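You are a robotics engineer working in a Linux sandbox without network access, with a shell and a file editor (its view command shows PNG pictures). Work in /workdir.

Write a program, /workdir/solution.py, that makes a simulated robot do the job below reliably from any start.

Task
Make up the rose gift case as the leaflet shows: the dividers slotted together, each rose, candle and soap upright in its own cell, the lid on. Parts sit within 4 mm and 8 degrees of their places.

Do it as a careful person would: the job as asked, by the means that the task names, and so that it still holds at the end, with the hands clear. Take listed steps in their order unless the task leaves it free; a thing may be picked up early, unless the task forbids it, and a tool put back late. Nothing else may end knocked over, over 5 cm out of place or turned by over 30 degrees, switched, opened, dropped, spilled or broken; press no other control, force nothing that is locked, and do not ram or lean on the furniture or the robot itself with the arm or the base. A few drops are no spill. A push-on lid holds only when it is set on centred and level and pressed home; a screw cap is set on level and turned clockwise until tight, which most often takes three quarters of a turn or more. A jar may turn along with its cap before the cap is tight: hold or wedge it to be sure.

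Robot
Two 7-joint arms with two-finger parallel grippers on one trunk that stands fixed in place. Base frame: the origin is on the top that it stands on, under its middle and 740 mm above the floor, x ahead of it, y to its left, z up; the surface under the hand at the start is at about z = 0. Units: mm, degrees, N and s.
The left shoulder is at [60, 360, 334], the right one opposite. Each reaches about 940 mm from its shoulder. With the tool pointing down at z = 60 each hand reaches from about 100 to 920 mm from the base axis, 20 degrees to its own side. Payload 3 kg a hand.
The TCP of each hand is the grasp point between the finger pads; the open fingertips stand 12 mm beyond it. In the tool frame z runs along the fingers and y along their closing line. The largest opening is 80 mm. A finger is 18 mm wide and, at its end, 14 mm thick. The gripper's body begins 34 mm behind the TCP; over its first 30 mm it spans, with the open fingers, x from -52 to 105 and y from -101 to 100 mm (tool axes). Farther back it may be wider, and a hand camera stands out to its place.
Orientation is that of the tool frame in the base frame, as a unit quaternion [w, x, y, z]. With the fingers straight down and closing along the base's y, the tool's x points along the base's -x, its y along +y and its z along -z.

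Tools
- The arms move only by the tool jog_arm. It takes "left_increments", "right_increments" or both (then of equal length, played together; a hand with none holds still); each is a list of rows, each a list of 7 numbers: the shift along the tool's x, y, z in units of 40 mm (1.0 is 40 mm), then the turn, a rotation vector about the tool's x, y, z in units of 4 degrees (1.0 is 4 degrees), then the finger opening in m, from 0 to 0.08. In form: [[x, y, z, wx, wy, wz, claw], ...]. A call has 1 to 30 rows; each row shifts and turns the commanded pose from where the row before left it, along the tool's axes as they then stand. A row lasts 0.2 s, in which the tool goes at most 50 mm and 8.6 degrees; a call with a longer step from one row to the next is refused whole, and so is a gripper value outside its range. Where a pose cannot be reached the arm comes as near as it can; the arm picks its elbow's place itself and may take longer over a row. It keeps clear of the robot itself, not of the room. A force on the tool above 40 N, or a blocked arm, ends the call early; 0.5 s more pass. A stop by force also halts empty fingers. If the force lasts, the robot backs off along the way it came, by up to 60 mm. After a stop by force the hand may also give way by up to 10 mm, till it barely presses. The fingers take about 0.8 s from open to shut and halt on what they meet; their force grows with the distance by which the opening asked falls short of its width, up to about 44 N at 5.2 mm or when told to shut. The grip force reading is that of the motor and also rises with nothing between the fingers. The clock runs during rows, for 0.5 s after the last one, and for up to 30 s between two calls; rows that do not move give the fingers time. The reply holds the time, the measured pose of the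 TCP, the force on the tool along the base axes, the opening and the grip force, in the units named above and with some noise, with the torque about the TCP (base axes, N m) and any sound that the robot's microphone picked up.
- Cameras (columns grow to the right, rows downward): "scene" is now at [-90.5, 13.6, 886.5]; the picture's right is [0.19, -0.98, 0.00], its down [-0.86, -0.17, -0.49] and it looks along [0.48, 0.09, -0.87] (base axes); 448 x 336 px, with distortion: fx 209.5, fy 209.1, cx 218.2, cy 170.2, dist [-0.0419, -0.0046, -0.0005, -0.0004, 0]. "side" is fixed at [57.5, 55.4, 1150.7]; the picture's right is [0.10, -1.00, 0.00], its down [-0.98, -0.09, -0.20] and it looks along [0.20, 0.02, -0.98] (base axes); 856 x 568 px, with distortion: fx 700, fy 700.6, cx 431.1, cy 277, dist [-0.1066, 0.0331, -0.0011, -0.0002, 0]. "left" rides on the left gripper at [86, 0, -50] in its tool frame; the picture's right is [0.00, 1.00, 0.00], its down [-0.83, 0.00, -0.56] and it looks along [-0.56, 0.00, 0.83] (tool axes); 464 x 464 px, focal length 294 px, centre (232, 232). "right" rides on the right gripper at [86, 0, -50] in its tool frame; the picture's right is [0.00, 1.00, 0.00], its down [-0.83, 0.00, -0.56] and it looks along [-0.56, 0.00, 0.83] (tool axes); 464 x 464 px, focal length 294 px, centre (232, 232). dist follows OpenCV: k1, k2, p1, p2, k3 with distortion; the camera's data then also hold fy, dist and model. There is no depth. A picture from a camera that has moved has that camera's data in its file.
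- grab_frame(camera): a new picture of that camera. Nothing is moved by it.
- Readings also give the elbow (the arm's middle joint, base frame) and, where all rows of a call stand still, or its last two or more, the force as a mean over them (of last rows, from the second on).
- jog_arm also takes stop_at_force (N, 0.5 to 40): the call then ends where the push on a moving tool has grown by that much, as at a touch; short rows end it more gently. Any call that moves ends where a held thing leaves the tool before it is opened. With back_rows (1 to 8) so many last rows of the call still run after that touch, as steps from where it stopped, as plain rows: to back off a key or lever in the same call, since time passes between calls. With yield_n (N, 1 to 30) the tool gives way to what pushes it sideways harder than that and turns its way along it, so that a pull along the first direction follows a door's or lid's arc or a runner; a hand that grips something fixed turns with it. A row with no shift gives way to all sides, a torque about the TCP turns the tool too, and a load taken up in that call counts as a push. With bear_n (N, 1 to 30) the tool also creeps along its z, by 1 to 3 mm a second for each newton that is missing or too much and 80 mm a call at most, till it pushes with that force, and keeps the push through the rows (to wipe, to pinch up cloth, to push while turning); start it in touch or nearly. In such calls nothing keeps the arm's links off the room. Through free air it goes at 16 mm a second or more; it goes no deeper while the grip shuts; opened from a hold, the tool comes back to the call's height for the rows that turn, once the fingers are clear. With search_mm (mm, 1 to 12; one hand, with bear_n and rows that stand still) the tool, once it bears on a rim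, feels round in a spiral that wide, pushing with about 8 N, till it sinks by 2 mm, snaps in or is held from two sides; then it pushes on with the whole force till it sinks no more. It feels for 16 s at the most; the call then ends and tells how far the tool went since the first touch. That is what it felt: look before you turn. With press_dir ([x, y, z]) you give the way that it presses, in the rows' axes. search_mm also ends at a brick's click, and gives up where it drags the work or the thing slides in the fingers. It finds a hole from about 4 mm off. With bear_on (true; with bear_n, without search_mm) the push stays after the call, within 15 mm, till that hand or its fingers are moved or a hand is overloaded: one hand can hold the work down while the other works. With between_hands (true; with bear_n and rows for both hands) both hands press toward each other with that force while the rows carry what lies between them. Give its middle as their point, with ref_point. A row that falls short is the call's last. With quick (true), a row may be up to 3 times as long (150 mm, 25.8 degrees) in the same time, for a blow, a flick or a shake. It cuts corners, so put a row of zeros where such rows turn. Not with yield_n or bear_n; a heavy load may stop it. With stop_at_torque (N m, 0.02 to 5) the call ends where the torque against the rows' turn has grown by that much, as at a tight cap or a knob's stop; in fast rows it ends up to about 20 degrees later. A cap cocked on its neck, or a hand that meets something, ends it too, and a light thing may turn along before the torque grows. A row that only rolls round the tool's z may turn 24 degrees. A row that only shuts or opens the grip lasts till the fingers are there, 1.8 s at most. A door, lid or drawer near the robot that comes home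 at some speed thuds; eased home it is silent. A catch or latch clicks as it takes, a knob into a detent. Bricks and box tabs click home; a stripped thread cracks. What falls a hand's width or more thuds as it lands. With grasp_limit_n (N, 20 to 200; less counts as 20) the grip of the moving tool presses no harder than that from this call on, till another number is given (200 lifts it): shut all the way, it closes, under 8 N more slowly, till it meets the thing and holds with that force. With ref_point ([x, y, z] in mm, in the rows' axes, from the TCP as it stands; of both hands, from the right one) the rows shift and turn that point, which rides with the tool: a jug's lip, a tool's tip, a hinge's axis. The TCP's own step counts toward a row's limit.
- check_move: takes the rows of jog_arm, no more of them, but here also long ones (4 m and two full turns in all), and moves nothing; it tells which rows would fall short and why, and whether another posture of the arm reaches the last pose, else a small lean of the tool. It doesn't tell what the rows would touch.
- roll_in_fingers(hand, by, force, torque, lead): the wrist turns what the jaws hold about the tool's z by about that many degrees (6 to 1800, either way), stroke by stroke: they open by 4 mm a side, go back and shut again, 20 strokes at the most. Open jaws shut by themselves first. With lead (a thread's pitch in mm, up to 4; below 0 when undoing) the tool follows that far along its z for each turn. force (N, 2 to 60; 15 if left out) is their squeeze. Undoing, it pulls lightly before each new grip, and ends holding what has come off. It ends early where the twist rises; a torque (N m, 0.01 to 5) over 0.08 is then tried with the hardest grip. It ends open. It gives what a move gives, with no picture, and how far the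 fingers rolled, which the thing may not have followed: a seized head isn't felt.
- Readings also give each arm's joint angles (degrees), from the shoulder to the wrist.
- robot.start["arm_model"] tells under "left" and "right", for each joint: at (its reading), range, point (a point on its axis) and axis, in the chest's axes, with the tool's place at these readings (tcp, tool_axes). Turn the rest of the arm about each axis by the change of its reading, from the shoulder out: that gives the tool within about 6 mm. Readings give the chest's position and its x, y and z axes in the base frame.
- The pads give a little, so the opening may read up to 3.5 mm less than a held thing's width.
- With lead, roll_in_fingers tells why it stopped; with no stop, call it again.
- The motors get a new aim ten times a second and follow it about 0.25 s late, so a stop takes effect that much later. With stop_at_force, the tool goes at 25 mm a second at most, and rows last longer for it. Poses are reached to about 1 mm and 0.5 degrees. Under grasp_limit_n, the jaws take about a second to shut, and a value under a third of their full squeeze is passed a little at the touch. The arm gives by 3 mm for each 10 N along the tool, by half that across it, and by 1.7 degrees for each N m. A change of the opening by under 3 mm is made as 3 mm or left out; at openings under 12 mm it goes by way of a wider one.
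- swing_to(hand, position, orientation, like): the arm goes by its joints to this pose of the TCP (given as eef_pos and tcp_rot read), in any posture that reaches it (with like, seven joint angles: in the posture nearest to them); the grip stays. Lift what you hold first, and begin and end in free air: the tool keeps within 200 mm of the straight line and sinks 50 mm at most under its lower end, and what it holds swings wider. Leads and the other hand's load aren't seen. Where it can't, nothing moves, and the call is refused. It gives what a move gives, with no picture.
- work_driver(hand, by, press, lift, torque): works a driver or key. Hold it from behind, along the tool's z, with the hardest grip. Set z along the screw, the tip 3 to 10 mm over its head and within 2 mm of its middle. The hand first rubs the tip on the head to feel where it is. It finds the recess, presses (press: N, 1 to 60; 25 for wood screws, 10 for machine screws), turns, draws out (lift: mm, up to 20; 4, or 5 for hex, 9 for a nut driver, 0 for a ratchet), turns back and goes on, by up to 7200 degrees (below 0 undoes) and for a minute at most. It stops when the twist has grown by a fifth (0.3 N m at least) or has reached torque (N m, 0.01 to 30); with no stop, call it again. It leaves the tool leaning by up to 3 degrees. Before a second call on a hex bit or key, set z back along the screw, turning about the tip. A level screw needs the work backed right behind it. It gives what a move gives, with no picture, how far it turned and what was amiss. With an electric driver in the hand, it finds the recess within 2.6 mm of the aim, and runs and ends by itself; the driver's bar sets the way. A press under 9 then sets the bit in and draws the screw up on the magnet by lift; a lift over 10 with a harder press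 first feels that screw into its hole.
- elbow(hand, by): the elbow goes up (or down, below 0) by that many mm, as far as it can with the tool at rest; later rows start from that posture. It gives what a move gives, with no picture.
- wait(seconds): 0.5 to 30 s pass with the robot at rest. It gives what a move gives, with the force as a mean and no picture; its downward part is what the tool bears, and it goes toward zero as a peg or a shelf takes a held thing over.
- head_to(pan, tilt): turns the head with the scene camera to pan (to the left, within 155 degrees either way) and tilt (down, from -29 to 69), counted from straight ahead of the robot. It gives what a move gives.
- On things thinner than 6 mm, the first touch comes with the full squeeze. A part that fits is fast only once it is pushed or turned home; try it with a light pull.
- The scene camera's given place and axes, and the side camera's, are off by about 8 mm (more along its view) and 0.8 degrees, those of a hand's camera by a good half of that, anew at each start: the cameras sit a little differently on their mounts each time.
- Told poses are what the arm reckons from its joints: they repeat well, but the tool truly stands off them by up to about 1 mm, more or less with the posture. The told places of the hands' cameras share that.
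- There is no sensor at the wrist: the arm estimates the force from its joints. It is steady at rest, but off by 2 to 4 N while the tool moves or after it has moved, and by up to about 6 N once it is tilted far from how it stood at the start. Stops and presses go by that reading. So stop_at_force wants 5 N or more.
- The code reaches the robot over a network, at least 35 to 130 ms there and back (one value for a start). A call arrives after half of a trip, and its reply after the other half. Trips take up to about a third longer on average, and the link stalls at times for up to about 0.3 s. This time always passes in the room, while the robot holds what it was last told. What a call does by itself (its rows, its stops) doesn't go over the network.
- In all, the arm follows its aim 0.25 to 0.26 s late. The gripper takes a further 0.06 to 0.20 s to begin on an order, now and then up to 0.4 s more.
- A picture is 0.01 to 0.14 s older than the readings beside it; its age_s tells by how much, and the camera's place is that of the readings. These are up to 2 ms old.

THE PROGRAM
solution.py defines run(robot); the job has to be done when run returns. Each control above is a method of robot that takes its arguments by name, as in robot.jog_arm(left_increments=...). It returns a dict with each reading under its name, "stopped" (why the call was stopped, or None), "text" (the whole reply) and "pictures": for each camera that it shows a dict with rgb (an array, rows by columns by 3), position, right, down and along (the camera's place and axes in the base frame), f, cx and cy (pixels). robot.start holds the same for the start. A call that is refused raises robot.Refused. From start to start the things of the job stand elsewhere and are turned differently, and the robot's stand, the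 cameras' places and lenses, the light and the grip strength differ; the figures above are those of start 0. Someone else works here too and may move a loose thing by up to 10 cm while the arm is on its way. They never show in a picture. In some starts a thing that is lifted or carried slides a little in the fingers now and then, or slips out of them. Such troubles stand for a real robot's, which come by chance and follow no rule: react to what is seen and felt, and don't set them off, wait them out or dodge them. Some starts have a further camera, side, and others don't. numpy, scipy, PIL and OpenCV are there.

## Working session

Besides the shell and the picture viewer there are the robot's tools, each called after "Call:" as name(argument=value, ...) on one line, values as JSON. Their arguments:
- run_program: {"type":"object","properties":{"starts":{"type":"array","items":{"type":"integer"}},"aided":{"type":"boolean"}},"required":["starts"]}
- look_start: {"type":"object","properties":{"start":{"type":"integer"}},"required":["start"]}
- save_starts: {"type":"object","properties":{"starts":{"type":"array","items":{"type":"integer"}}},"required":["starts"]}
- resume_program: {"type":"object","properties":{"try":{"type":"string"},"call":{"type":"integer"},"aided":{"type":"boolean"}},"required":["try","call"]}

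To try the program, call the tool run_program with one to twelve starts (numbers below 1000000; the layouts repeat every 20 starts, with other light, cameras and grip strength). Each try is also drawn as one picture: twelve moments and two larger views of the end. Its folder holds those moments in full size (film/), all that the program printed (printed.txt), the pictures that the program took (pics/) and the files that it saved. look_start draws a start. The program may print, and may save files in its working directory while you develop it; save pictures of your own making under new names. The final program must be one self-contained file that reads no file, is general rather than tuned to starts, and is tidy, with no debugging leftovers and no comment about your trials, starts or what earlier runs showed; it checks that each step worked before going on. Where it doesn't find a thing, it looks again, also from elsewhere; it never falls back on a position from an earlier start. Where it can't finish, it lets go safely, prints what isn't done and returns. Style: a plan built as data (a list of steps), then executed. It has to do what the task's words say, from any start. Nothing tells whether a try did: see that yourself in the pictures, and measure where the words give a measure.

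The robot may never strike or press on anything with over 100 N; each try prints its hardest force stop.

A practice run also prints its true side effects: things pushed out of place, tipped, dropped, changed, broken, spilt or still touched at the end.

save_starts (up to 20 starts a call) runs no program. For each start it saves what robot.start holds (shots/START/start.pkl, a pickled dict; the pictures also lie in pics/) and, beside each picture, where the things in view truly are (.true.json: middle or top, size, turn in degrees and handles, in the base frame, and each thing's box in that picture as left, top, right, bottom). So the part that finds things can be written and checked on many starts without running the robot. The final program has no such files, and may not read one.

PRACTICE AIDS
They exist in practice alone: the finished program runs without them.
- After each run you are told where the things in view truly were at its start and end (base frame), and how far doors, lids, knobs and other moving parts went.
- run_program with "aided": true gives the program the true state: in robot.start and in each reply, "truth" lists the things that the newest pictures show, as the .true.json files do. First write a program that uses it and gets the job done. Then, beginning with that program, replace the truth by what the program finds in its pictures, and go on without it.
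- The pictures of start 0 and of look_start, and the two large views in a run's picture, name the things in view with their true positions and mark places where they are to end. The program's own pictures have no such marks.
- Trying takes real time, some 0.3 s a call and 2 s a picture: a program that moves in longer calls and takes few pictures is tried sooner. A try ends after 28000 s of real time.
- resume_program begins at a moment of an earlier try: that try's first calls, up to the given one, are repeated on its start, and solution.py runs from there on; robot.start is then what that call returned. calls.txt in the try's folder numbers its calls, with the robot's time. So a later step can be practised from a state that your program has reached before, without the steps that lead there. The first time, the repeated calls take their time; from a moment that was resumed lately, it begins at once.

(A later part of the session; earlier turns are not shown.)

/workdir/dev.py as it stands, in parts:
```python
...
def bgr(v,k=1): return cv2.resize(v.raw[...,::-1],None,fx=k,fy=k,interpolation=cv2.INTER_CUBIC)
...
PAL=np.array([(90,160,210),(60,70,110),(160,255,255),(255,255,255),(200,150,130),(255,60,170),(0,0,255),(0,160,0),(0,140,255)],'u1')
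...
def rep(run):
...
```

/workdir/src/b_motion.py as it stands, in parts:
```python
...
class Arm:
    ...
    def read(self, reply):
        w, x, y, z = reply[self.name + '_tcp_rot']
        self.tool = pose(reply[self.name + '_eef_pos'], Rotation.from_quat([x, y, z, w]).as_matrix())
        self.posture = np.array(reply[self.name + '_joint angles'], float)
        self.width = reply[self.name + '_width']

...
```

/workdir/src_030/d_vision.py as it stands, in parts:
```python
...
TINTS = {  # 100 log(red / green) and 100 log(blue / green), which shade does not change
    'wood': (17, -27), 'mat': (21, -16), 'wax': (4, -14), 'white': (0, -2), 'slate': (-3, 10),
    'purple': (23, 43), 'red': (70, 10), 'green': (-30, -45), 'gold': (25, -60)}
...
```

```bash
cd /workdir; for s in 63 65 66; do echo "=== $s"; awk '/===== lid/{f=1} f' runs/033_start$s/log.txt | grep -v "##" | cut -c1-190 | head -150; done
```

```text
=== 63
===== lid
  state 13 call 663 
  pic 86 attempt/check/inspect
case [-0.7  0.3 -0.2  0.   0.  -0.1] 0.78
in cell candle [ 0.4 -0.4] 0.8 1.0
offset 0.57
  pic 87 attempt/check/inspect
case [ 0.1 -0.  -0.6  0.   0.   0.1] 0.8
in cell candle [-1.2 -0.8] 0.81 1.0
offset 1.44
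  pic 88 attempt/check/inspect
case [-0.4  0.2 -0.7 -0.   0.  -0.1] 0.86
in cell soap [-0.4  0. ] 0.73 1.0
offset 0.4
  pic 89 attempt/check/inspect
case [ 0.6 -0.4 -0.7  0.1 -0.   0.1] 0.8
in cell soap [-0.4  1.2] 0.73 1.0
offset 1.26
  pic 90 attempt/check/inspect
case [-0.3  0.2 -0.9  0.   0.  -0. ] 0.85
in cell white rose [0.4 0. ] 0.34 0.96
offset 0.4
  pic 91 attempt/check/inspect
case [-0.5  0.3 -0.4  0.   0.  -0. ] 0.76
in cell red rose [-1.6 -0.8] 0.7 0.86
offset 1.79
  pic 92 attempt/check/inspect
case [ 0.4 -0.4  0.   0.   0.   0. ] 0.73
in cell red rose [-1.6 -0.8] 0.7 0.86
offset 1.79
  pic 93 attempt/check/inspect
case [-0.2  0.1 -0.6  0.1  0.   0. ] 0.72
in cell red rose [ 0.8 -1.2] 0.65 0.59
TROUBLE the red rose is not to be seen at its place 
===== red rose at (-1, 1)
  state 14 call 696 
  pic 94 <lambda>/look_around/pair_over
  pic 95 <lambda>/look_around/pair_over
  pic 96 <lambda>/look_in_case/inspect
case [-0.  -0.1 -0.4  0.   0.  -0. ] 0.92
  pic 97 search/<lambda>/look_in_case
  pic 98 search/<lambda>/look_in_case
  pic 99 search/<lambda>/look_in_case
in the case red rose 0.81 [ 290.4 -139.2   25.9] 9.98
===== red rose at (-1, 1)
  state 15 call 720 
choose 16 [('r', 39), ('r', -6), ('r', 23), ('l', 80), ('l', 74), ('l', 74)]
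hold left red rose [ 290.4 -139.2   25.9] [ 0.1 -3.2 38.3] 170.02 71.15 [ 61.2  21.5   3.8 127.4  -2.7  31.1 -41.7]
gripped 39.8
put down at [ 362.6 -227.4   38.8] 169.77
  pic 100 put down
===== red rose at (-1, 1)
  state 16 call 743 
  pic 101 attempt/find/look_around/pair_over
  pic 102 attempt/find/look_around/pair_over
found [('red rose', 370.0, -223.0, 20.0, 0)]
choose 72 [('r', 63), ('r', 33), ('r', 30), ('l', 115), ('l', 114), ('l', 113)]
hold left red rose [ 369.8 -223.1   20. ] [ 0.  0. 39.] 180.0 90.0 [ 59.1  36.8   3.1 101.6  -2.8  41.7 -26.2]
  pic 103 attempt/take
round (array([ 0.7, -0.1, -0.4]), np.float64(1.1731554217212148), np.float32(0.9813908))
gripped 39.5
  pic 104 attempt/set_in/hover_over/measure_hold
case [ 1.4 -2.9 -0.1 -0.  -0.   1.1] 0.79
lowered [0.1 0.4 0.7]
  pic 105 attempt/check/inspect
case [ 0.3  1.8  0.  -0.   0.  -0.2] 0.82
in cell red rose [ 0.4 -0.4] 0.69 0.92
offset 0.57
===== lid
  state 17 call 782 
  pic 106 attempt/check/inspect
case [-0.7 -1.4 -0.8 -0.   0.   0.1] 0.8
in cell candle [0. 0.] 0.9 1.0
offset 0.0
  pic 107 attempt/check/inspect
case [-0.3  1.3 -0.9 -0.  -0.  -0.1] 0.88
in cell candle [-1.6 -0.4] 0.89 1.0
offset 1.65
  pic 108 attempt/check/inspect
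case [ 1.1 -0.4 -0.  -0.1 -0.  -0.1] 0.8
in cell soap [-1.6  0.4] 0.74 1.0
offset 1.65
  pic 109 attempt/check/inspect
case [-0.5  0.3 -0.  -0.  -0.   0. ] 0.8
in cell soap [-2.4  1.2] 0.74 1.0
offset 2.68
  pic 110 attempt/check/inspect
case [-0.3 -0.8 -0.9 -0.  -0.   0.1] 0.7
in cell white rose [0.4 0.4] 0.41 0.97
offset 0.57
  pic 111 attempt/check/inspect
case [ 0.4 -0.5 -0.4 -0.  -0.   0.1] 0.79
in cell red rose [-2.  -0.4] 0.69 0.93
offset 2.04
  pic 112 attempt/check/inspect
case [-1.3  0.2 -0.7  0.  -0.1  0. ] 0.77
in cell red rose [-2.  -0.4] 0.69 0.92
offset 2.04
  pic 113 attempt/check/inspect
case [ 1.7  1.3 -0.  -0.  -0.  -0.1] 0.74
in cell red rose [ 0.4 -0.8] 0.69 0.91
offset 0.89
  pic 114 attempt/check/inspect
case [-1.   0.3  0.  -0.   0.  -0. ] 0.73
in cell red rose [-1.2 -2.4] 0.69 0.91
offset 2.68
  pic 115 attempt/find/look_around/pair_over
  pic 116 attempt/find/look_around/pair_over
lid [370.9 264.    7.5] 0.71 681 736
found [('lid', 371.0, 264.0, 8.0, 1)]
choose 8 [('r', 103), ('r', 105), ('r', 104), ('l', 37), ('l', 26), ('l', 25)]
hold right lid [370.9 264.    7.5] [ 0.   0.  71.5] 180.0 90.0 [60.9 38.1  3.1 92.6 -2.5 48.7 63.8]
  pic 117 attempt/take
lid [-0.8  0.  -1.1  0.8  0.7 -0.4] [0.7 0.8 0.6] [368 368 268]
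gripped 21.8
  pic 118 attempt/set_in/hover_over/measure_hold
case [-0.4  1.1 -1.2  0.  -0.  -0.9] 0.84
lowered [ 0.6  0.4 -1.6]
  pic 119 attempt/check/inspect/pair_over
  pic 120 attempt/check/inspect/pair_over
case [-0.1 -0.4 -0.  -0.   0.   0.1] 0.87
case [-0.3 -0.1 -0.7  0.   0.  -0. ] 0.85
lid on [0.4 0.5 0.5] [-0.1  0.1 -0.1] [0.7 0.6]
offset 1.31
cpu 107.59
=== 65
===== lid
  state 16 call 781 
  pic 104 attempt/check/inspect
case [ 0.4  0.6  0.1  0.  -0.   0. ] 0.82
in cell candle [-0.4  0. ] 0.8 1.0
offset 0.4
  pic 105 attempt/check/inspect
case [-0.4 -0.5 -0.   0.  -0.  -0. ] 0.74
in cell candle [0.8 0.4] 0.77 1.0
offset 0.89
  pic 106 attempt/check/inspect
case [-0.1  0.1 -0.5 -0.1  0.   0. ] 0.86
in cell soap [0.4 0.4] 0.73 1.0
offset 0.57
  pic 107 attempt/check/inspect
case [ 0.3 -0.3 -0.4  0.1  0.  -0. ] 0.82
in cell soap [1.6 1.2] 0.74 1.0
offset 2.0
  pic 108 attempt/check/inspect
case [-0.2  0.3 -0.4  0.   0.   0. ] 0.83
in cell white rose [-1.2  0.4] 0.32 0.94
offset 1.26
  pic 109 attempt/check/inspect
case [ 0.4  0.4 -0.3  0.1 -0.  -0.1] 0.84
in cell red rose [0. 0.] 0.68 0.83
offset 0.0
  pic 110 attempt/check/inspect
case [ 0.1 -0.3  0.1 -0.  -0.   0.1] 0.76
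in cell red rose [1.2 0.8] 0.69 0.84
offset 1.44
  pic 111 attempt/check/inspect
case [-0.6 -0.1 -0.1  0.  -0.  -0. ] 0.76
in cell red rose [ 2.  -0.4] 0.65 0.52
TROUBLE the red rose is not to be seen at its place 
===== red rose at (-1, 1)
  state 17 call 814 
  pic 112 <lambda>/look_around/pair_over
  pic 113 <lambda>/look_around/pair_over
  pic 114 <lambda>/look_in_case/inspect
case [ 0.4 -0.  -0.  -0.   0.  -0. ] 0.92
  pic 115 search/<lambda>/look_in_case
  pic 116 search/<lambda>/look_in_case
  pic 117 search/<lambda>/look_in_case
in the case red rose 0.91 [ 369.9 -204.2   25.4] 4.4
===== red rose at (-1, 1)
  state 18 call 839 
choose 12 [('r', 43), ('r', 44), ('r', 42), ('l', 82), ('l', 77), ('l', 61)]
hold left red rose [ 369.9 -204.2   25.4] [-1.3 -0.7 39. ] 175.6 96.79 [ 59.4  33.7   1.9 106.   -1.7  40.3 -21.2]
gripped 39.7
put down at [ 288.6 -274.7   38.6] 175.32
  pic 118 put down
===== red rose at (-1, 1)
  state 19 call 865 
  pic 119 attempt/find/look_around/pair_over
  pic 120 attempt/find/look_around/pair_over
found [('red rose', 293.0, -275.0, 20.0, 0)]
choose 72 [('r', 23), ('r', 23), ('r', 23), ('l', 113), ('l', 113), ('l', 110)]
hold left red rose [ 292.9 -275.    20. ] [ 0.  0. 39.] 180.0 30.0 [ 56.6  40.3  15.   97.  -13.8  44.5 -71.9]
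  pic 121 attempt/take
round (array([-0.5,  0.2, -1. ]), np.float64(1.144051971888171), np.float32(0.9849842))
gripped 39.8
  pic 122 attempt/set_in/hover_over/measure_hold
case [ 0.7 -0.9 -0.1 -0.  -0.   0.2] 0.81
lowered [-0.6 -0.   0.1]
  pic 123 attempt/check/inspect
case [0.1 0.2 0.1 0.  0.  0.1] 0.75
in cell red rose [1.2 0.8] 0.68 0.9
offset 1.44
===== lid
  state 20 call 903 
  pic 124 attempt/check/inspect
case [-0.  -0.2 -0.2 -0.  -0.  -0.1] 0.82
in cell candle [-0.4  0.4] 0.92 1.0
offset 0.57
  pic 125 attempt/check/inspect
case [-0.2  0.3  0.  -0.   0.  -0. ] 0.84
in cell candle [0.8 0.8] 0.89 1.0
offset 1.13
  pic 126 attempt/check/inspect
case [ 0.5 -0.  -0.2 -0.   0.   0. ] 0.79
in cell soap [-0.8  1.2] 0.74 1.0
offset 1.44
  pic 127 attempt/check/inspect
case [-0.2  0.2 -0.5 -0.  -0.  -0. ] 0.82
in cell soap [0.4 1.2] 0.72 1.0
offset 1.26
  pic 128 attempt/check/inspect
case [ 0.1 -0.2 -0.3 -0.  -0.  -0. ] 0.89
in cell white rose [-1.2  1.2] 0.41 1.0
offset 1.7
  pic 129 attempt/check/inspect
case [ 0.2 -0.3 -0.2 -0.  -0.  -0. ] 0.74
in cell red rose [-0.8  0.8] 0.71 0.92
offset 1.13
  pic 130 attempt/check/inspect
case [-0.2  0.1 -0.2 -0.  -0.   0. ] 0.8
in cell red rose [0.4 1.2] 0.69 0.92
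offset 1.26
  pic 131 attempt/check/inspect
case [-0.1 -0.1  0.   0.   0.   0. ] 0.73
in cell red rose [1.2 0.8] 0.69 0.91
offset 1.44
  pic 132 attempt/check/inspect
case [-0.  -0.3 -0.3 -0.  -0.  -0.1] 0.77
in cell red rose [1.6 1.2] 0.69 0.91
offset 2.0
  pic 133 attempt/find/look_around/pair_over
  pic 134 attempt/find/look_around/pair_over
lid [386.  258.3   7.8] 0.11 630 736
found [('lid', 386.0, 258.0, 8.0, 0)]
choose 8 [('r', 98), ('r', 99), ('r', 96), ('l', 45), ('l', 43), ('l', 46)]
hold right lid [386.  258.3   7.8] [ 0.   0.  71.5] 180.0 90.0 [ 63.5  38.9  -1.5  90.9   1.1  50.2 -10.9]
  pic 135 attempt/take
lid [-0.   0.1 -0.2  0.1 -0.  -0. ] [0.8 0.9 1. ] [368 368 213]
gripped 21.7
  pic 136 attempt/set_in/hover_over/measure_hold
case [-0.8  1.9 -0.5 -0.   0.  -0.1] 0.86
lowered [-0.8  0.5 -0.1]
  pic 137 attempt/check/inspect/pair_over
  pic 138 attempt/check/inspect/pair_over
case [-0.3 -1.  -0.2 -0.  -0.  -0. ] 0.86
case [-0.3 -0.6  0.1 -0.   0.   0. ] 0.87
lid on [0.9 0.8 0.4] [-0.3  0.  -0.1] [0.7 0.7]
offset 1.78
cpu 123.63
=== 66
===== lid
  state 15 call 674 
  pic 100 attempt/check/inspect
case [-0.4 -1.  -0.2 -0.   0.1 -0. ] 0.78
in cell candle [-0.8  0. ] 0.86 1.0
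offset 0.8
  pic 101 attempt/check/inspect
case [ 0.1  0.5 -0.3 -0.  -0.   0. ] 0.78
in cell candle [-0.4  1.2] 0.85 1.0
offset 1.26
  pic 102 attempt/check/inspect
case [-0.3 -0.1 -0.3 -0.   0.  -0.1] 0.79
in cell soap [-0.8  0.4] 0.68 0.54
TROUBLE the soap is not to be seen at its place 
===== soap at (0, 1)
  state 16 call 687 
  pic 103 <lambda>/look_around/pair_over
  pic 104 <lambda>/look_around/pair_over
  pic 105 <lambda>/look_in_case/inspect
case [-0.  -0.3  0.3 -0.   0.   0. ] 0.92
  pic 106 search/<lambda>/look_in_case
  pic 107 search/<lambda>/look_in_case
  pic 108 search/<lambda>/look_in_case
in the case soap 0.75 [309.6  -2.5  26.2] 4.39
===== soap at (0, 1)
  state 17 call 711 
choose 12 [('r', 92), ('r', 85), ('r', 78), ('l', 89), ('l', 90), ('l', 83)]
hold right soap [309.6  -2.5  26.2] [ 1.3  0.4 38.3] 175.61 16.26 [ 55.    8.    0.1 149.7  -0.   22.3   9. ]
gripped 39.9
put down at [ 391.6 -150.    46. ] 175.66
  pic 109 put down
===== soap at (0, 1)
  state 18 call 736 
  pic 110 attempt/find/look_around/pair_over
  pic 111 attempt/find/look_around/pair_over
found [('soap', 388.0, -150.0, 28.0, 0)]
choose 144 [('r', 152), ('r', 150), ('r', 151), ('l', 144), ('l', 143), ('l', 142)]
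hold right soap [ 388.3 -150.3   28. ] [ 0.   0.  33.5] 180.0 -120.0 [-34.1   7.6  62.4 157.4 -19.8  20.1 -13.3]
  pic 112 attempt/take
round (array([ 0.2, -0.2,  0.4]), np.float64(0.6518248567013423), np.float32(0.99019605))
gripped 39.6
  pic 113 attempt/set_in/hover_over/measure_hold
case [-0.7  1.  -0.1 -0.  -0.  -0.2] 0.78
lowered [-0.1  0.2 -0.5]
  pic 114 attempt/check/inspect
case [-0.1  0.3 -0.5 -0.1  0.  -0. ] 0.86
in cell soap [ 0.4 -0.8] 0.7 1.0
offset 0.89
===== lid
  state 19 call 773 
  pic 115 attempt/check/inspect
case [ 0.3 -0.1 -0.3 -0.   0.  -0.1] 0.81
in cell candle [-0.8  0. ] 0.93 1.0
offset 0.8
  pic 116 attempt/check/inspect
case [ 0.1  0.  -0.3 -0.  -0.   0.1] 0.8
in cell candle [-0.4  0.8] 0.94 1.0
offset 0.89
  pic 117 attempt/check/inspect
case [-0.3 -0.2 -0.5 -0.1  0.  -0. ] 0.86
in cell soap [ 0.4 -0.8] 0.7 1.0
offset 0.89
  pic 118 attempt/check/inspect
case [ 0.3  0.1 -0.4  0.   0.  -0. ] 0.8
in cell soap [-0.8 -0.4] 0.73 1.0
offset 0.89
  pic 119 attempt/check/inspect
case [-0.2  0.  -0.3 -0.   0.1 -0. ] 0.87
in cell white rose [0.  0.4] 0.4 0.99
offset 0.4
  pic 120 attempt/check/inspect
case [-0.2  0.3 -0.3  0.  -0.   0. ] 0.73
in cell red rose [ 0. -2.] 0.68 0.91
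offset 2.0
  pic 121 attempt/check/inspect
case [ 0.2 -0.1  0.   0.   0.   0. ] 0.72
in cell red rose [ 1.6 -0.8] 0.69 0.93
offset 1.79
  pic 122 attempt/check/inspect
case [-0.4 -0.4 -0.4  0.  -0.  -0. ] 0.72
in cell red rose [ 1.6 -1.6] 0.7 0.87
offset 2.26
  pic 123 attempt/check/inspect
case [ 0.9  0.2 -0.  -0.   0.  -0. ] 0.75
in cell red rose [0.4 0.8] 0.68 0.91
offset 0.89
  pic 124 attempt/find/look_around/pair_over
  pic 125 attempt/find/look_around/pair_over
lid [416.8 437.6   5.4] 2.71 631 736
found [('lid', 417.0, 438.0, 5.0, 3)]
choose 8 [('l', 67), ('l', 96), ('l', 95)]
hold left lid [416.8 437.6   5.4] [ 0.   0.  71.5] 180.0 45.0 [ 64.3 -46.3 -87.9 155.  -63.1  52.5 -26.8]
  pic 126 attempt/take
lid [-0.1 -0.2  0.4 -0.2  0.  -0. ] [0.8 0.9 0.8] [368 368 255]
gripped 21.7
  pic 127 attempt/set_in/hover_over/measure_hold
case [-0.4 -0.5 -0.9  0.   0.1  0.3] 0.81
lowered [-0.8  0.1 -0.7]
  pic 128 attempt/check/inspect/pair_over
  pic 129 attempt/check/inspect/pair_over
case [ 0.5 -1.1  0.1 -0.   0.1 -0. ] 0.83
case [ 0.  -0.3 -0.5 -0.   0.  -0. ] 0.87
lid on [-0.9 -0.3 -0. ] [-0.3  0.2 -0. ] [0.5 0.4]
TROUBLE the lid is not to be seen at its place 
===== lid
  state 20 call 857 
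  pic 130 <lambda>/look_around/pair_over
  pic 131 <lambda>/look_around/pair_over
lid [313.3  51.9  11.2] 0.18 393 676
===== lid
  state 21 call 865 
choose 8 [('r', 93), ('r', 92), ('r', 91), ('l', 106), ('l', 105), ('l', 103)]
hold left lid [313.3  51.9  11.2] [ 0.   0.  71.5] 180.0 -45.0 [ 56.8  -3.5  -6.5 156.5  -0.5  27.    1.7]
gripped 21.6
put down at [465.9 349.8  71.2] 179.86
  pic 132 put down
===== lid
  state 22 call 885 
  pic 133 attempt/check/inspect
case [ 0.7 -0.4 -0.2 -0.   0.1  0. ] 0.74
in cell candle [-0.8  0. ] 0.87 1.0
offset 0.8
  pic 134 attempt/check/inspect
case [ 0.1  0.3 -0.4 -0.  -0.   0. ] 0.8
in cell candle [-0.4  1.2] 0.87 1.0
offset 1.26
  pic 135 attempt/check/inspect
case [-0.6 -0.1 -0.3 -0.   0.  -0.1] 0.79
in cell soap [0. 0.] 0.66 0.57
TROUBLE the soap is not to be seen at its place 
===== soap at (0, 1)
  state 23 call 900 
  pic 136 <lambda>/look_around/pair_over
  pic 137 <lambda>/look_around/pair_over
  pic 138 <lambda>/look_in_case/inspect
case [-0.9  0.6  0.  -0.   0.  -0.2] 0.92
  pic 139 search/<lambda>/look_in_case
  pic 140 search/<lambda>/look_in_case
  pic 141 search/<lambda>/look_in_case
in the case soap 0.76 [309.1  -3.2  26.7] 0.61
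===== soap at (0, 1)
  state 24 call 928 
choose 12 [('r', 78), ('r', 76), ('r', 74), ('l', 94), ('l', 90), ('l', 87)]
hold left soap [309.1  -3.2  26.7] [ 0.   0.2 37.8] 179.39 -50.0 [  58.2    8.5   -2.5  149.     0.9   22.6 -175.1]
gripped 40.1
put down at [ 365.4 -150.4   45.6] 179.44
  pic 142 put down
===== soap at (0, 1)
  state 25 call 955 
  pic 143 attempt/find/look_around/pair_over
```

```bash
cd /workdir; cat > t81.py <<'E'
import glob,cv2,numpy as np,sys
ims=[]
for d in sorted(glob.glob(f'runs/{sys.argv[1]}_*')):
    fs=sorted(glob.glob(d+'/film/*.png'));a,b=[cv2.imread(f)[50:310,170:500] for f in (fs[0],fs[-1])]
    im=np.hstack([a,b]);cv2.putText(im,d.split('start')[1],(5,25),0,.8,(0,0,255),2);ims.append(cv2.resize(im,None,fx=.9,fy=.9))
ims+=[ims[0]*0]*(-len(ims)%3)
cv2.imwrite('v/b.png',np.vstack([np.hstack(ims[i:i+3]) for i in range(0,len(ims),3)]))
E
python3 t81.py 033; grep -c " swing " runs/033_*/log.txt; grep -c "REFUSED" runs/033_*/log.txt; grep "cpu\|^leaflet" runs/033_*/log.txt
```

```text
runs/033_start60/log.txt:192
runs/033_start62/log.txt:268
runs/033_start63/log.txt:218
runs/033_start65/log.txt:284
runs/033_start66/log.txt:204
runs/033_start67/log.txt:193
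runs/033_start68/log.txt:234
runs/033_start71/log.txt:220
runs/033_start72/log.txt:193
runs/033_start73/log.txt:303
runs/033_start78/log.txt:215
runs/033_start79/log.txt:285
runs/033_start60/log.txt:3
runs/033_start62/log.txt:4
runs/033_start63/log.txt:0
runs/033_start65/log.txt:0
runs/033_start66/log.txt:0
runs/033_start67/log.txt:0
runs/033_start68/log.txt:4
runs/033_start71/log.txt:0
runs/033_start72/log.txt:4
runs/033_start73/log.txt:4
runs/033_start78/log.txt:4
runs/033_start79/log.txt:11
runs/033_start60/log.txt:leaflet 0.97 [538. 120.   0.] -2.0
runs/033_start60/log.txt:cpu 109.11
runs/033_start62/log.txt:leaflet 0.97 [530.   0.   0.] -2.0
runs/033_start62/log.txt:cpu 119.3
runs/033_start63/log.txt:leaflet 0.92 [522. -68.   0.] -2.0
runs/033_start63/log.txt:cpu 107.59
runs/033_start65/log.txt:leaflet 0.95 [ 534. -164.    0.] -2.0
runs/033_start65/log.txt:cpu 123.63
runs/033_start66/log.txt:leaflet 0.93 [530.   8.   0.] 2.0
runs/033_start66/log.txt:cpu 144.05
runs/033_start67/log.txt:leaflet 0.91 [522.   4.   0.] 0.0
runs/033_start67/log.txt:cpu 108.7
runs/033_start68/log.txt:leaflet 0.92 [538. -52.   0.] 0.0
runs/033_start68/log.txt:cpu 133.09
runs/033_start71/log.txt:leaflet 0.96 [526.   4.   0.] 2.0
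runs/033_start71/log.txt:cpu 133.93
runs/033_start72/log.txt:leaflet 0.95 [542. -40.   0.] 2.0
runs/033_start72/log.txt:cpu 96.32
runs/033_start73/log.txt:leaflet 0.97 [490.  12.   0.] -2.0
runs/033_start73/log.txt:cpu 141.95
runs/033_start78/log.txt:leaflet 0.92 [522.  36.   0.] 0.0
runs/033_start78/log.txt:cpu 115.14
runs/033_start79/log.txt:leaflet 0.93 [534.  56.   0.] 0.0
runs/033_start79/log.txt:cpu 129.32
```

View /workdir/v/b.png

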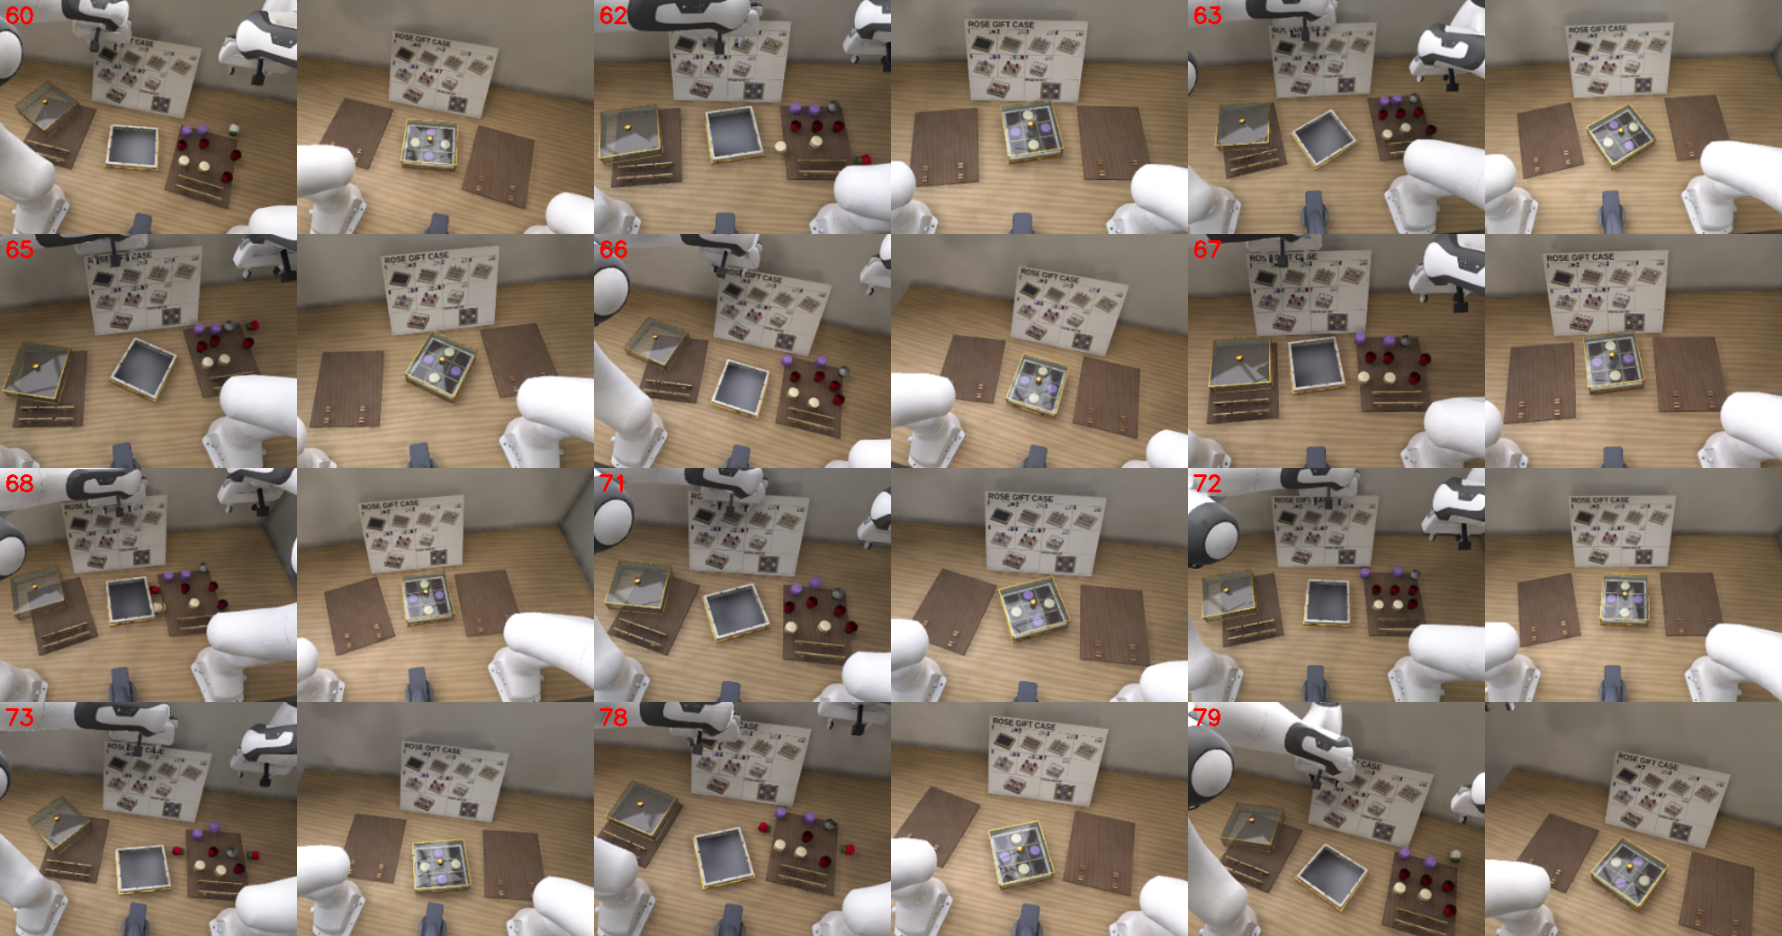

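```bash
cd /workdir; cat > t82.py <<'E'
exec(open('dev.py').read())
ims=[]
for run,ks in (('033_start63',[93]),('033_start65',[111]),('033_start66',[102,135,128,129])):
    A=rep(run)
    for k in ks:
        v=A[k];ims.append(bgr(v));ims.append(PAL[v.labels].copy())
cv2.imwrite('v/b.png',np.vstack([np.hstack(ims[i:i+4]) for i in range(0,len(ims),4)]))
E
python3 t82.py; sed -n '/^def fit_in_cell/,/^def /p' src/d_vision.py; sed -n 1,135p src/d_vision.py
```

```text
def fit_in_cell(view, kind, place):
    """The frame of a round part that stands upright near a place, by a picture from about above; or None."""
    z, radius, ragged, within, least = RINGS[kind]
    steps = np.arange(-80, 81) * 0.4
    grid = np.stack(np.meshgrid(steps, steps, z), -1)[:, :, 0]
    pixels, radii = view.project(carry(place, grid)), norm(grid[..., :2])
    tinted = cv2.GaussianBlur(sample(view.mask(*BODY_TINTS[kind]), pixels), (0, 0), 3)
    image = np.log(sample(view.rgb, pixels) + 8) if 'white' in BODY_TINTS[kind] else tinted[..., None]
    slopes = edge_field(image)
    rim, inner = np.exp(-0.5 * ((radii - radius) / ragged) ** 2), ((radii > 3) & (radii < 17)) / (radii + 1)
    rings = ((1 - within) * rim / rim.sum() + within * inner / inner.sum()) * np.exp(
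        2j * np.arctan2(grid[..., 1], grid[..., 0]))
    rating = sum(cv2.filter2D(part(slopes), -1, part(rings)) for part in (np.real, np.imag)) * (radii < 12)
    best = np.unravel_index(rating.argmax(), rating.shape)
    filled = tinted[norm(grid - grid[best]) < 15].mean()
    LOG('in cell', kind, grid[best][:2], rating[best], filled)
    return place @ pose(grid[best] * (1, 1, 0)) if rating[best] > least and filled > 0.6 else None


def spot_rounds(views, kind, hidden, room):


# ---------------------------------------------------------------- pictures

TINTS = {  # 100 log(red / green) and 100 log(blue / green), which shade does not change
    'wood': (17, -27), 'mat': (21, -16), 'wax': (4, -14), 'white': (0, -2), 'slate': (-3, 10),
    'purple': (23, 43), 'red': (70, 10), 'green': (-30, -45), 'gold': (25, -60)}
BODY_TINTS = {'red rose': ('red',), 'white rose': ('white', 'wax'), 'candle': ('wax', 'white'), 'soap': ('purple',),
              **dict.fromkeys(DIVIDERS, ('wood',))}
FOOT_TINTS = {'red rose': ('green',), 'white rose': ('green',), 'candle': ('gold',), 'soap': (),
              **dict.fromkeys(DIVIDERS, ())}
TINTS_OF = {kind: BODY_TINTS[kind] + FOOT_TINTS[kind] for kind in BODY_TINTS}


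def blurred(picture):
    return cv2.GaussianBlur(picture['rgb'].astype(np.float32), (0, 0), 0.7)


def tint_of(rgb):
    return 100 * np.log((rgb[..., ::2] + 4) / (rgb[..., 1:2] + 4))


def sample(image, pixels):
    """The values of an image at some pixels, 0 outside it."""
    grid = np.ascontiguousarray(pixels, np.float32)
    grid = grid.reshape(len(grid), -1, 2)
    return cv2.remap(image, grid, None, cv2.INTER_LINEAR).reshape(pixels.shape[:-1] + image.shape[2:])


def edge_field(image, faint=0.04):
    """For each pixel, twice the angle of the slope there, as a complex number whose size is near 1 at a clear edge."""
    down, across = np.gradient(image, axis=(0, 1))
    slopes = (across + 1j * down) ** 2
    return slopes.sum(2) / (np.abs(slopes).sum(2) + faint ** 2)


class View:
    """A picture from the camera on a hand."""

    def __init__(self, picture, arm):
        self.arm, self.tool, self.width = arm, arm.tool, arm.width
        self.told = pose(picture['position'], np.array([picture[axis] for axis in ('right', 'down', 'along')]).T)
        self.focal, self.centre = picture['f'], np.array([picture['cx'], picture['cy']]) - 0.5
        self.rgb = blurred(picture)
        self.blue = self.rgb[..., 2].copy()
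        self.gold = 30 * (np.sqrt(self.rgb[..., 1] + 4) - np.sqrt(self.blue + 4))
        self.tint = tint_of(self.rgb)
        self.refresh()

    def refresh(self):
        """Applies what is known of the camera's true place and colour cast."""
        self.camera = self.told @ small_pose(self.arm.lens)
        self.eye = self.camera[:3, 3]
        gaps = norm(self.tint[..., None, :] - np.float32(self.arm.cast + np.array(list(TINTS.values()))))
        self.labels = gaps.argmin(-1).astype(np.uint8)
        fingers = self.covered([carry(self.tool, box_corners([box])) for box in finger_boxes(self.width)], 8)
        self.free = 1 - fingers

    def align(self, seen, true):
        """Shifts the camera so that what it shows at one pose comes to lie at another."""
        self.camera = true @ inverse(seen) @ self.camera
        self.eye = self.camera[:3, 3]

    def pixels(self, points):
        """Pixels of points that are given in the camera's frame."""
        return self.centre + self.focal * points[..., :2] / np.maximum(points[..., 2:], 1.0)

    def project(self, points):
        return self.pixels(carry(inverse(self.camera), points))

    def covered(self, solids, margin):
        """The pixels that some convex solids, given by their points, cover."""
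        mask = np.zeros(self.blue.shape, np.uint8)
        for solid in solids:
            hull = cv2.convexHull(self.project(solid).clip(-4000, 4000).astype(np.int32))
            cv2.fillConvexPoly(mask, hull, 1)
            cv2.polylines(mask, [hull], True, 1, 2 * margin + 1)
        return mask.astype(np.float32)

    def clear_of(self, solids):
        """The pixels that show neither the fingers nor some solids."""
        return self.free * (1 - self.covered(solids, 2))

    def mask(self, *tints):
        return np.float32([name in tints for name in TINTS])[self.labels]

    def shows(self, points):
        points = np.atleast_2d(points)
        return (sample(self.free, self.project(points)) > 0.99) & self.overlooks(points)

    def overlooks(self, points):
        """Whether some points are near enough, or seen steeply enough, to tell what stands there."""
        sights = self.eye - points
        return norm(sights[..., :2]) < np.maximum(1.15 * sights[..., 2], 250)


def colour_cast(views):
    """How far a camera shifts the tints, judged by the table top."""
    tints, cast = np.vstack([view.tint[::4, ::4].reshape(-1, 2) for view in views]), np.zeros(2)
    for _ in range(6):
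        offsets = np.vstack([tints - TINTS['wood'], tints - TINTS['mat']])
        cast = np.median(offsets[norm(offsets - cast) < 6], axis=0)
    return cast


class Chart:
    """A grid over the table, onto which pictures are laid."""

    def __init__(self, step, low=(90.0, -800.0), high=(720.0, 800.0)):
        self.step = step
        self.places = np.stack(np.meshgrid(*(np.arange(a, b, step) for a, b in zip(low, high)), indexing='ij'), -1)

    def lay(self, views, image_of, z, hidden=()):
        """The mean of some images over a level plane, and where any of them shows it past some solids."""
        points = np.dstack([self.places, np.full(self.places.shape[:2], z)])
        total, count = np.zeros((2,) + points.shape[:2], np.float32)
        for view in views:
            pixels = view.project(points)
            weight = sample(view.clear_of(hidden), pixels) * view.overlooks(points)
            total += weight * sample(image_of(view), pixels)
            count += weight
        return total / np.maximum(count, 1e-3), np.minimum(count, 1)

    def mean_over(self, layer, points):
        """For each place, the mean of a layer over some points laid out around that place."""
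        cells = np.round(points[:, :2] / self.step).astype(int)
        reach = np.abs(cells).max(0)
        kernel = np.zeros(2 * reach + 1, np.float32)
        np.add.at(kernel, tuple((cells + reach).T), 1 / len(points))
        return cv2.filter2D(layer, -1, kernel, borderType=cv2.BORDER_CONSTANT)

    def best_places(self, rate, yaws, count=1, apart=25.0):
        """The level frames that rate highest, with their ratings; `rate` gives a layer for each rotation."""
        ratings = np.array([rate(turn(2, yaw)) for yaw in yaws])
        best, found = ratings.max(0), []
```

View /workdir/v/b.png

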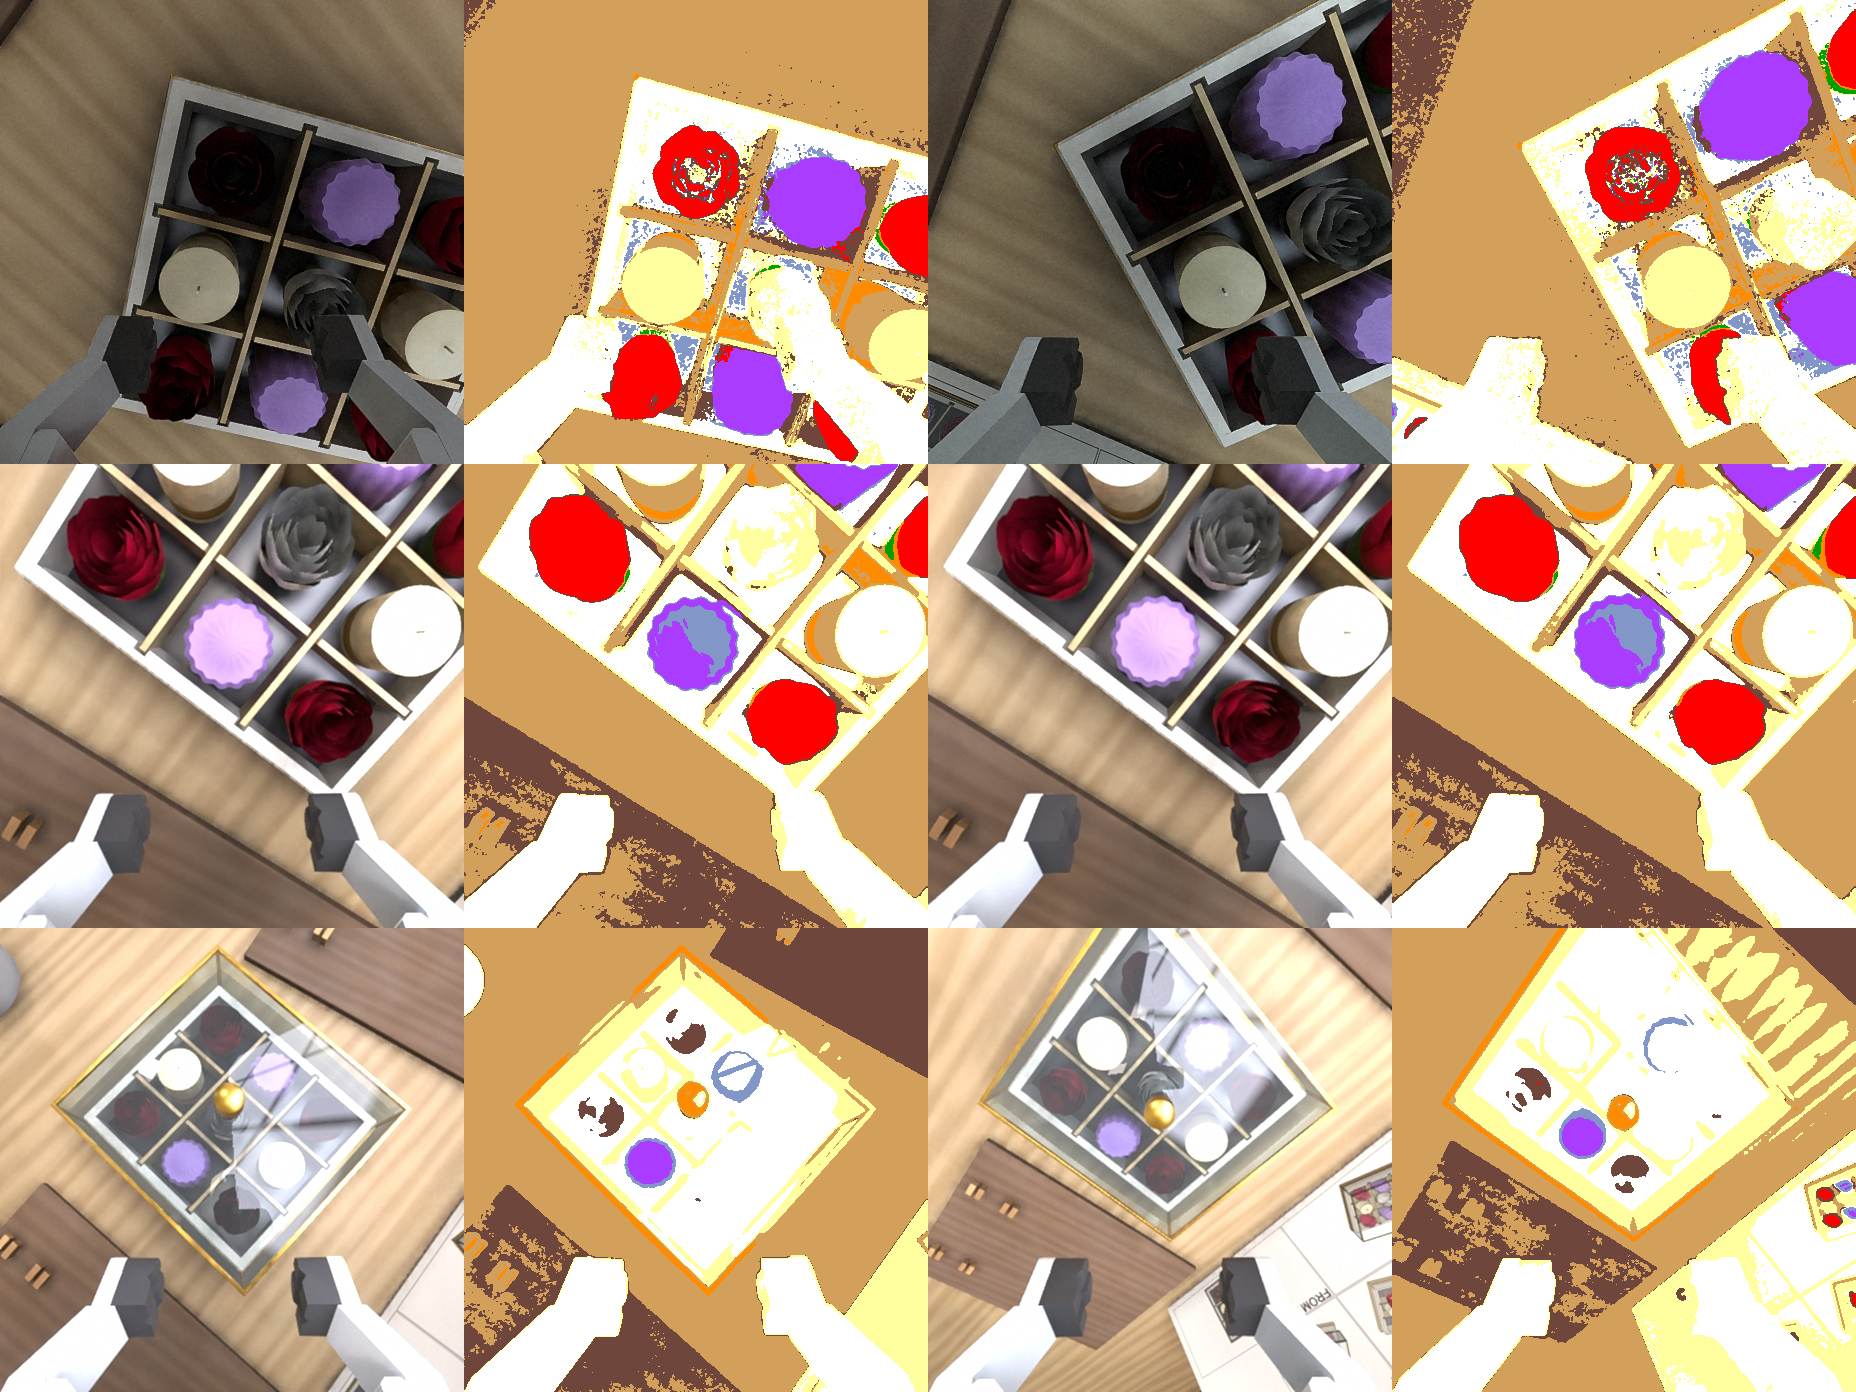

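```bash
cd /workdir; cat > t83.py <<'E'
exec(open('dev.py').read())
for run,k,c,r in (('033_start63',93,(232,172),30),('033_start65',111,(240,172),30),('033_start66',102,(228,178),30),('033_start66',129,(275,115),18),('033_start66',129,(185,208),14)):
    v=rep(run)[k];yy,xx=np.indices(v.blue.shape);m=np.hypot(xx-c[0],yy-c[1])<r
    print(run,k,v.arm.cast)
    for l in np.unique(v.labels[m]):
        s=m&(v.labels==l);print('  ',list(TINTS)[l],s.sum(),v.rgb[s].mean(0),np.percentile(v.rgb[s].max(1),[10,90]),(v.tint[s]-v.arm.cast).mean(0))
E
python3 t83.py; grep -h "in cell" runs/02[6-9]*/log.txt runs/03*/log.txt | awk '{k=$3; n=NF; print k, $(n-1), $n}' | python3 -c "
import sys,numpy as np,collections
D=collections.defaultdict(list)
for l in sys.stdin:
    k,a,b=l.split();D[k].append((float(a),float(b)))
for k,v in D.items():
    v=np.array(v);print(k,len(v),np.sort(v[:,0])[:12],np.sort(v[:,1])[:14])"; grep -h "lid on" runs/02[6-9]*/log.txt runs/03*/log.txt | sed 's/.*\] \[/[/' | sort | uniq -c; grep -n "^RINGS" -A4 src/d_vision.py; grep -n "LID_MARKS =" -B3 -A4 src/d_vision.py
```

```text
033_start63 93 [-2.07  0.59]
   wood 23 [3.05 2.56 1.01] [1.92 4.16] [  9.83 -27.15]
   mat 725 [2.35 0.85 0.74] [1.18 3.74] [28.91 -2.73]
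   wax 224 [3.13 3.26 2.22] [0.83 7.12] [  0.82 -15.57]
   white 291 [1.74 1.45 1.4 ] [0.31 6.36] [ 8.07 -1.05]
   slate 40 [1.32 0.74 1.33] [0.73 2.48] [13.25 11.08]
   purple 31 [2.64 0.89 1.9 ] [1.47 3.92] [32.42 18.34]
   red 1471 [9.82 1.85 2.29] [ 3.27 19.2 ] [82.77  5.66]
   green 4 [2.26 3.57 1.62] [2.91 4.31] [-17.07 -30.57]
033_start65 111 [-8.1   4.05]
   wood 65 [2.67 2.18 0.83] [1.57 3.77] [ 15.57 -28.78]
   mat 1020 [2.3  1.1  1.04] [0.93 3.99] [28.93 -5.12]
   wax 199 [1.15 1.29 0.82] [0.37 2.5 ] [  5.58 -13.15]
   white 284 [0.87 0.8  0.98] [0.2  2.22] [ 9.81 -0.47]
   slate 53 [1.21 0.95 1.83] [0.95 2.81] [13.06 12.37]
   purple 52 [2.2  0.8  2.17] [1.44 3.43] [33.71 21.14]
   red 1121 [9.8  2.16 2.89] [ 2.84 23.44] [79.58  5.7 ]
   green 11 [1.38 2.87 1.05] [1.94 3.7 ] [-16.18 -35.03]
   gold 4 [2.6  2.8  0.21] [2.49 3.26] [  5.01 -51.96]
033_start66 102 [-1.68  5.48]
   slate 1364 [253.52 210.96 254.66] [254.19 255.  ] [19.76 13.05]
   purple 1445 [237.58 191.27 254.48] [253.72 254.98] [22.97 22.62]
033_start66 129 [-1.68  5.48]
   white 1005 [254.4  254.17 254.69] [254.46 255.  ] [ 1.77 -5.27]
033_start66 129 [-1.68  5.48]
   purple 609 [197.33 173.41 252.6 ] [249.43 254.94] [14.33 31.45]
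candle 206 [0.72 0.75 0.75 0.75 0.76 0.76 0.76 0.76 0.76 0.77 0.78 0.78] [1. 1. 1. 1. 1. 1. 1. 1. 1. 1. 1. 1. 1. 1.]
soap 210 [0.63 0.64 0.65 0.65 0.65 0.66 0.66 0.66 0.66 0.66 0.67 0.67] [0.54 0.57 0.63 1.   1.   1.   1.   1.   1.   1.   1.   1.   1.   1.  ]
white 101 [0.29 0.3  0.31 0.31 0.31 0.32 0.32 0.32 0.32 0.32 0.32 0.32] [0.82 0.9  0.93 0.93 0.94 0.94 0.94 0.94 0.94 0.94 0.94 0.95 0.95 0.95]
red 410 [0.62 0.62 0.64 0.65 0.65 0.65 0.65 0.66 0.66 0.66 0.66 0.66] [0.52 0.59 0.64 0.68 0.72 0.76 0.77 0.77 0.78 0.79 0.8  0.81 0.82 0.82]
      2 [0.4 0.5]
      2 [0.5 0.4]
      3 [0.5 0.5]
      4 [0.5 0.6]
      1 [0.5 0.7]
      9 [0.6 0.5]
      9 [0.6 0.6]
      6 [0.6 0.7]
      2 [0.7 0.5]
      6 [0.7 0.6]
      5 [0.7 0.7]
550:RINGS = {  # seen from above: the outline's height, radius and raggedness, the weight of rings within, the least rating
551-    'candle': (38.5, 19.3, 0.6, 0, 0.6), 'soap': (27, 21.2, 1.0, 0, 0.5),
552-    'red rose': (32, 19.4, 1.2, 0, 0.5), 'white rose': (32, 19.8, 1.2, 0.6, 0.29)}
553-
554-
228-
229-CASE_MARKS = np.vstack([rectangle_marks(np.add(CASE_RIM, 0.3), CASE_TOP, style=ROUNDED),
230-                        rectangle_marks(np.subtract(CASE_INSIDE, 0.3), CASE_TOP, -1)])
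231:LID_MARKS = np.vstack([rectangle_marks(LID_FRAME, z, style=2.5) for z in (3.2, LID_TOP - 1.8)])
232-
233-
234-def spot_case(views):
235-    """Where the case about is, by its white rim."""
```

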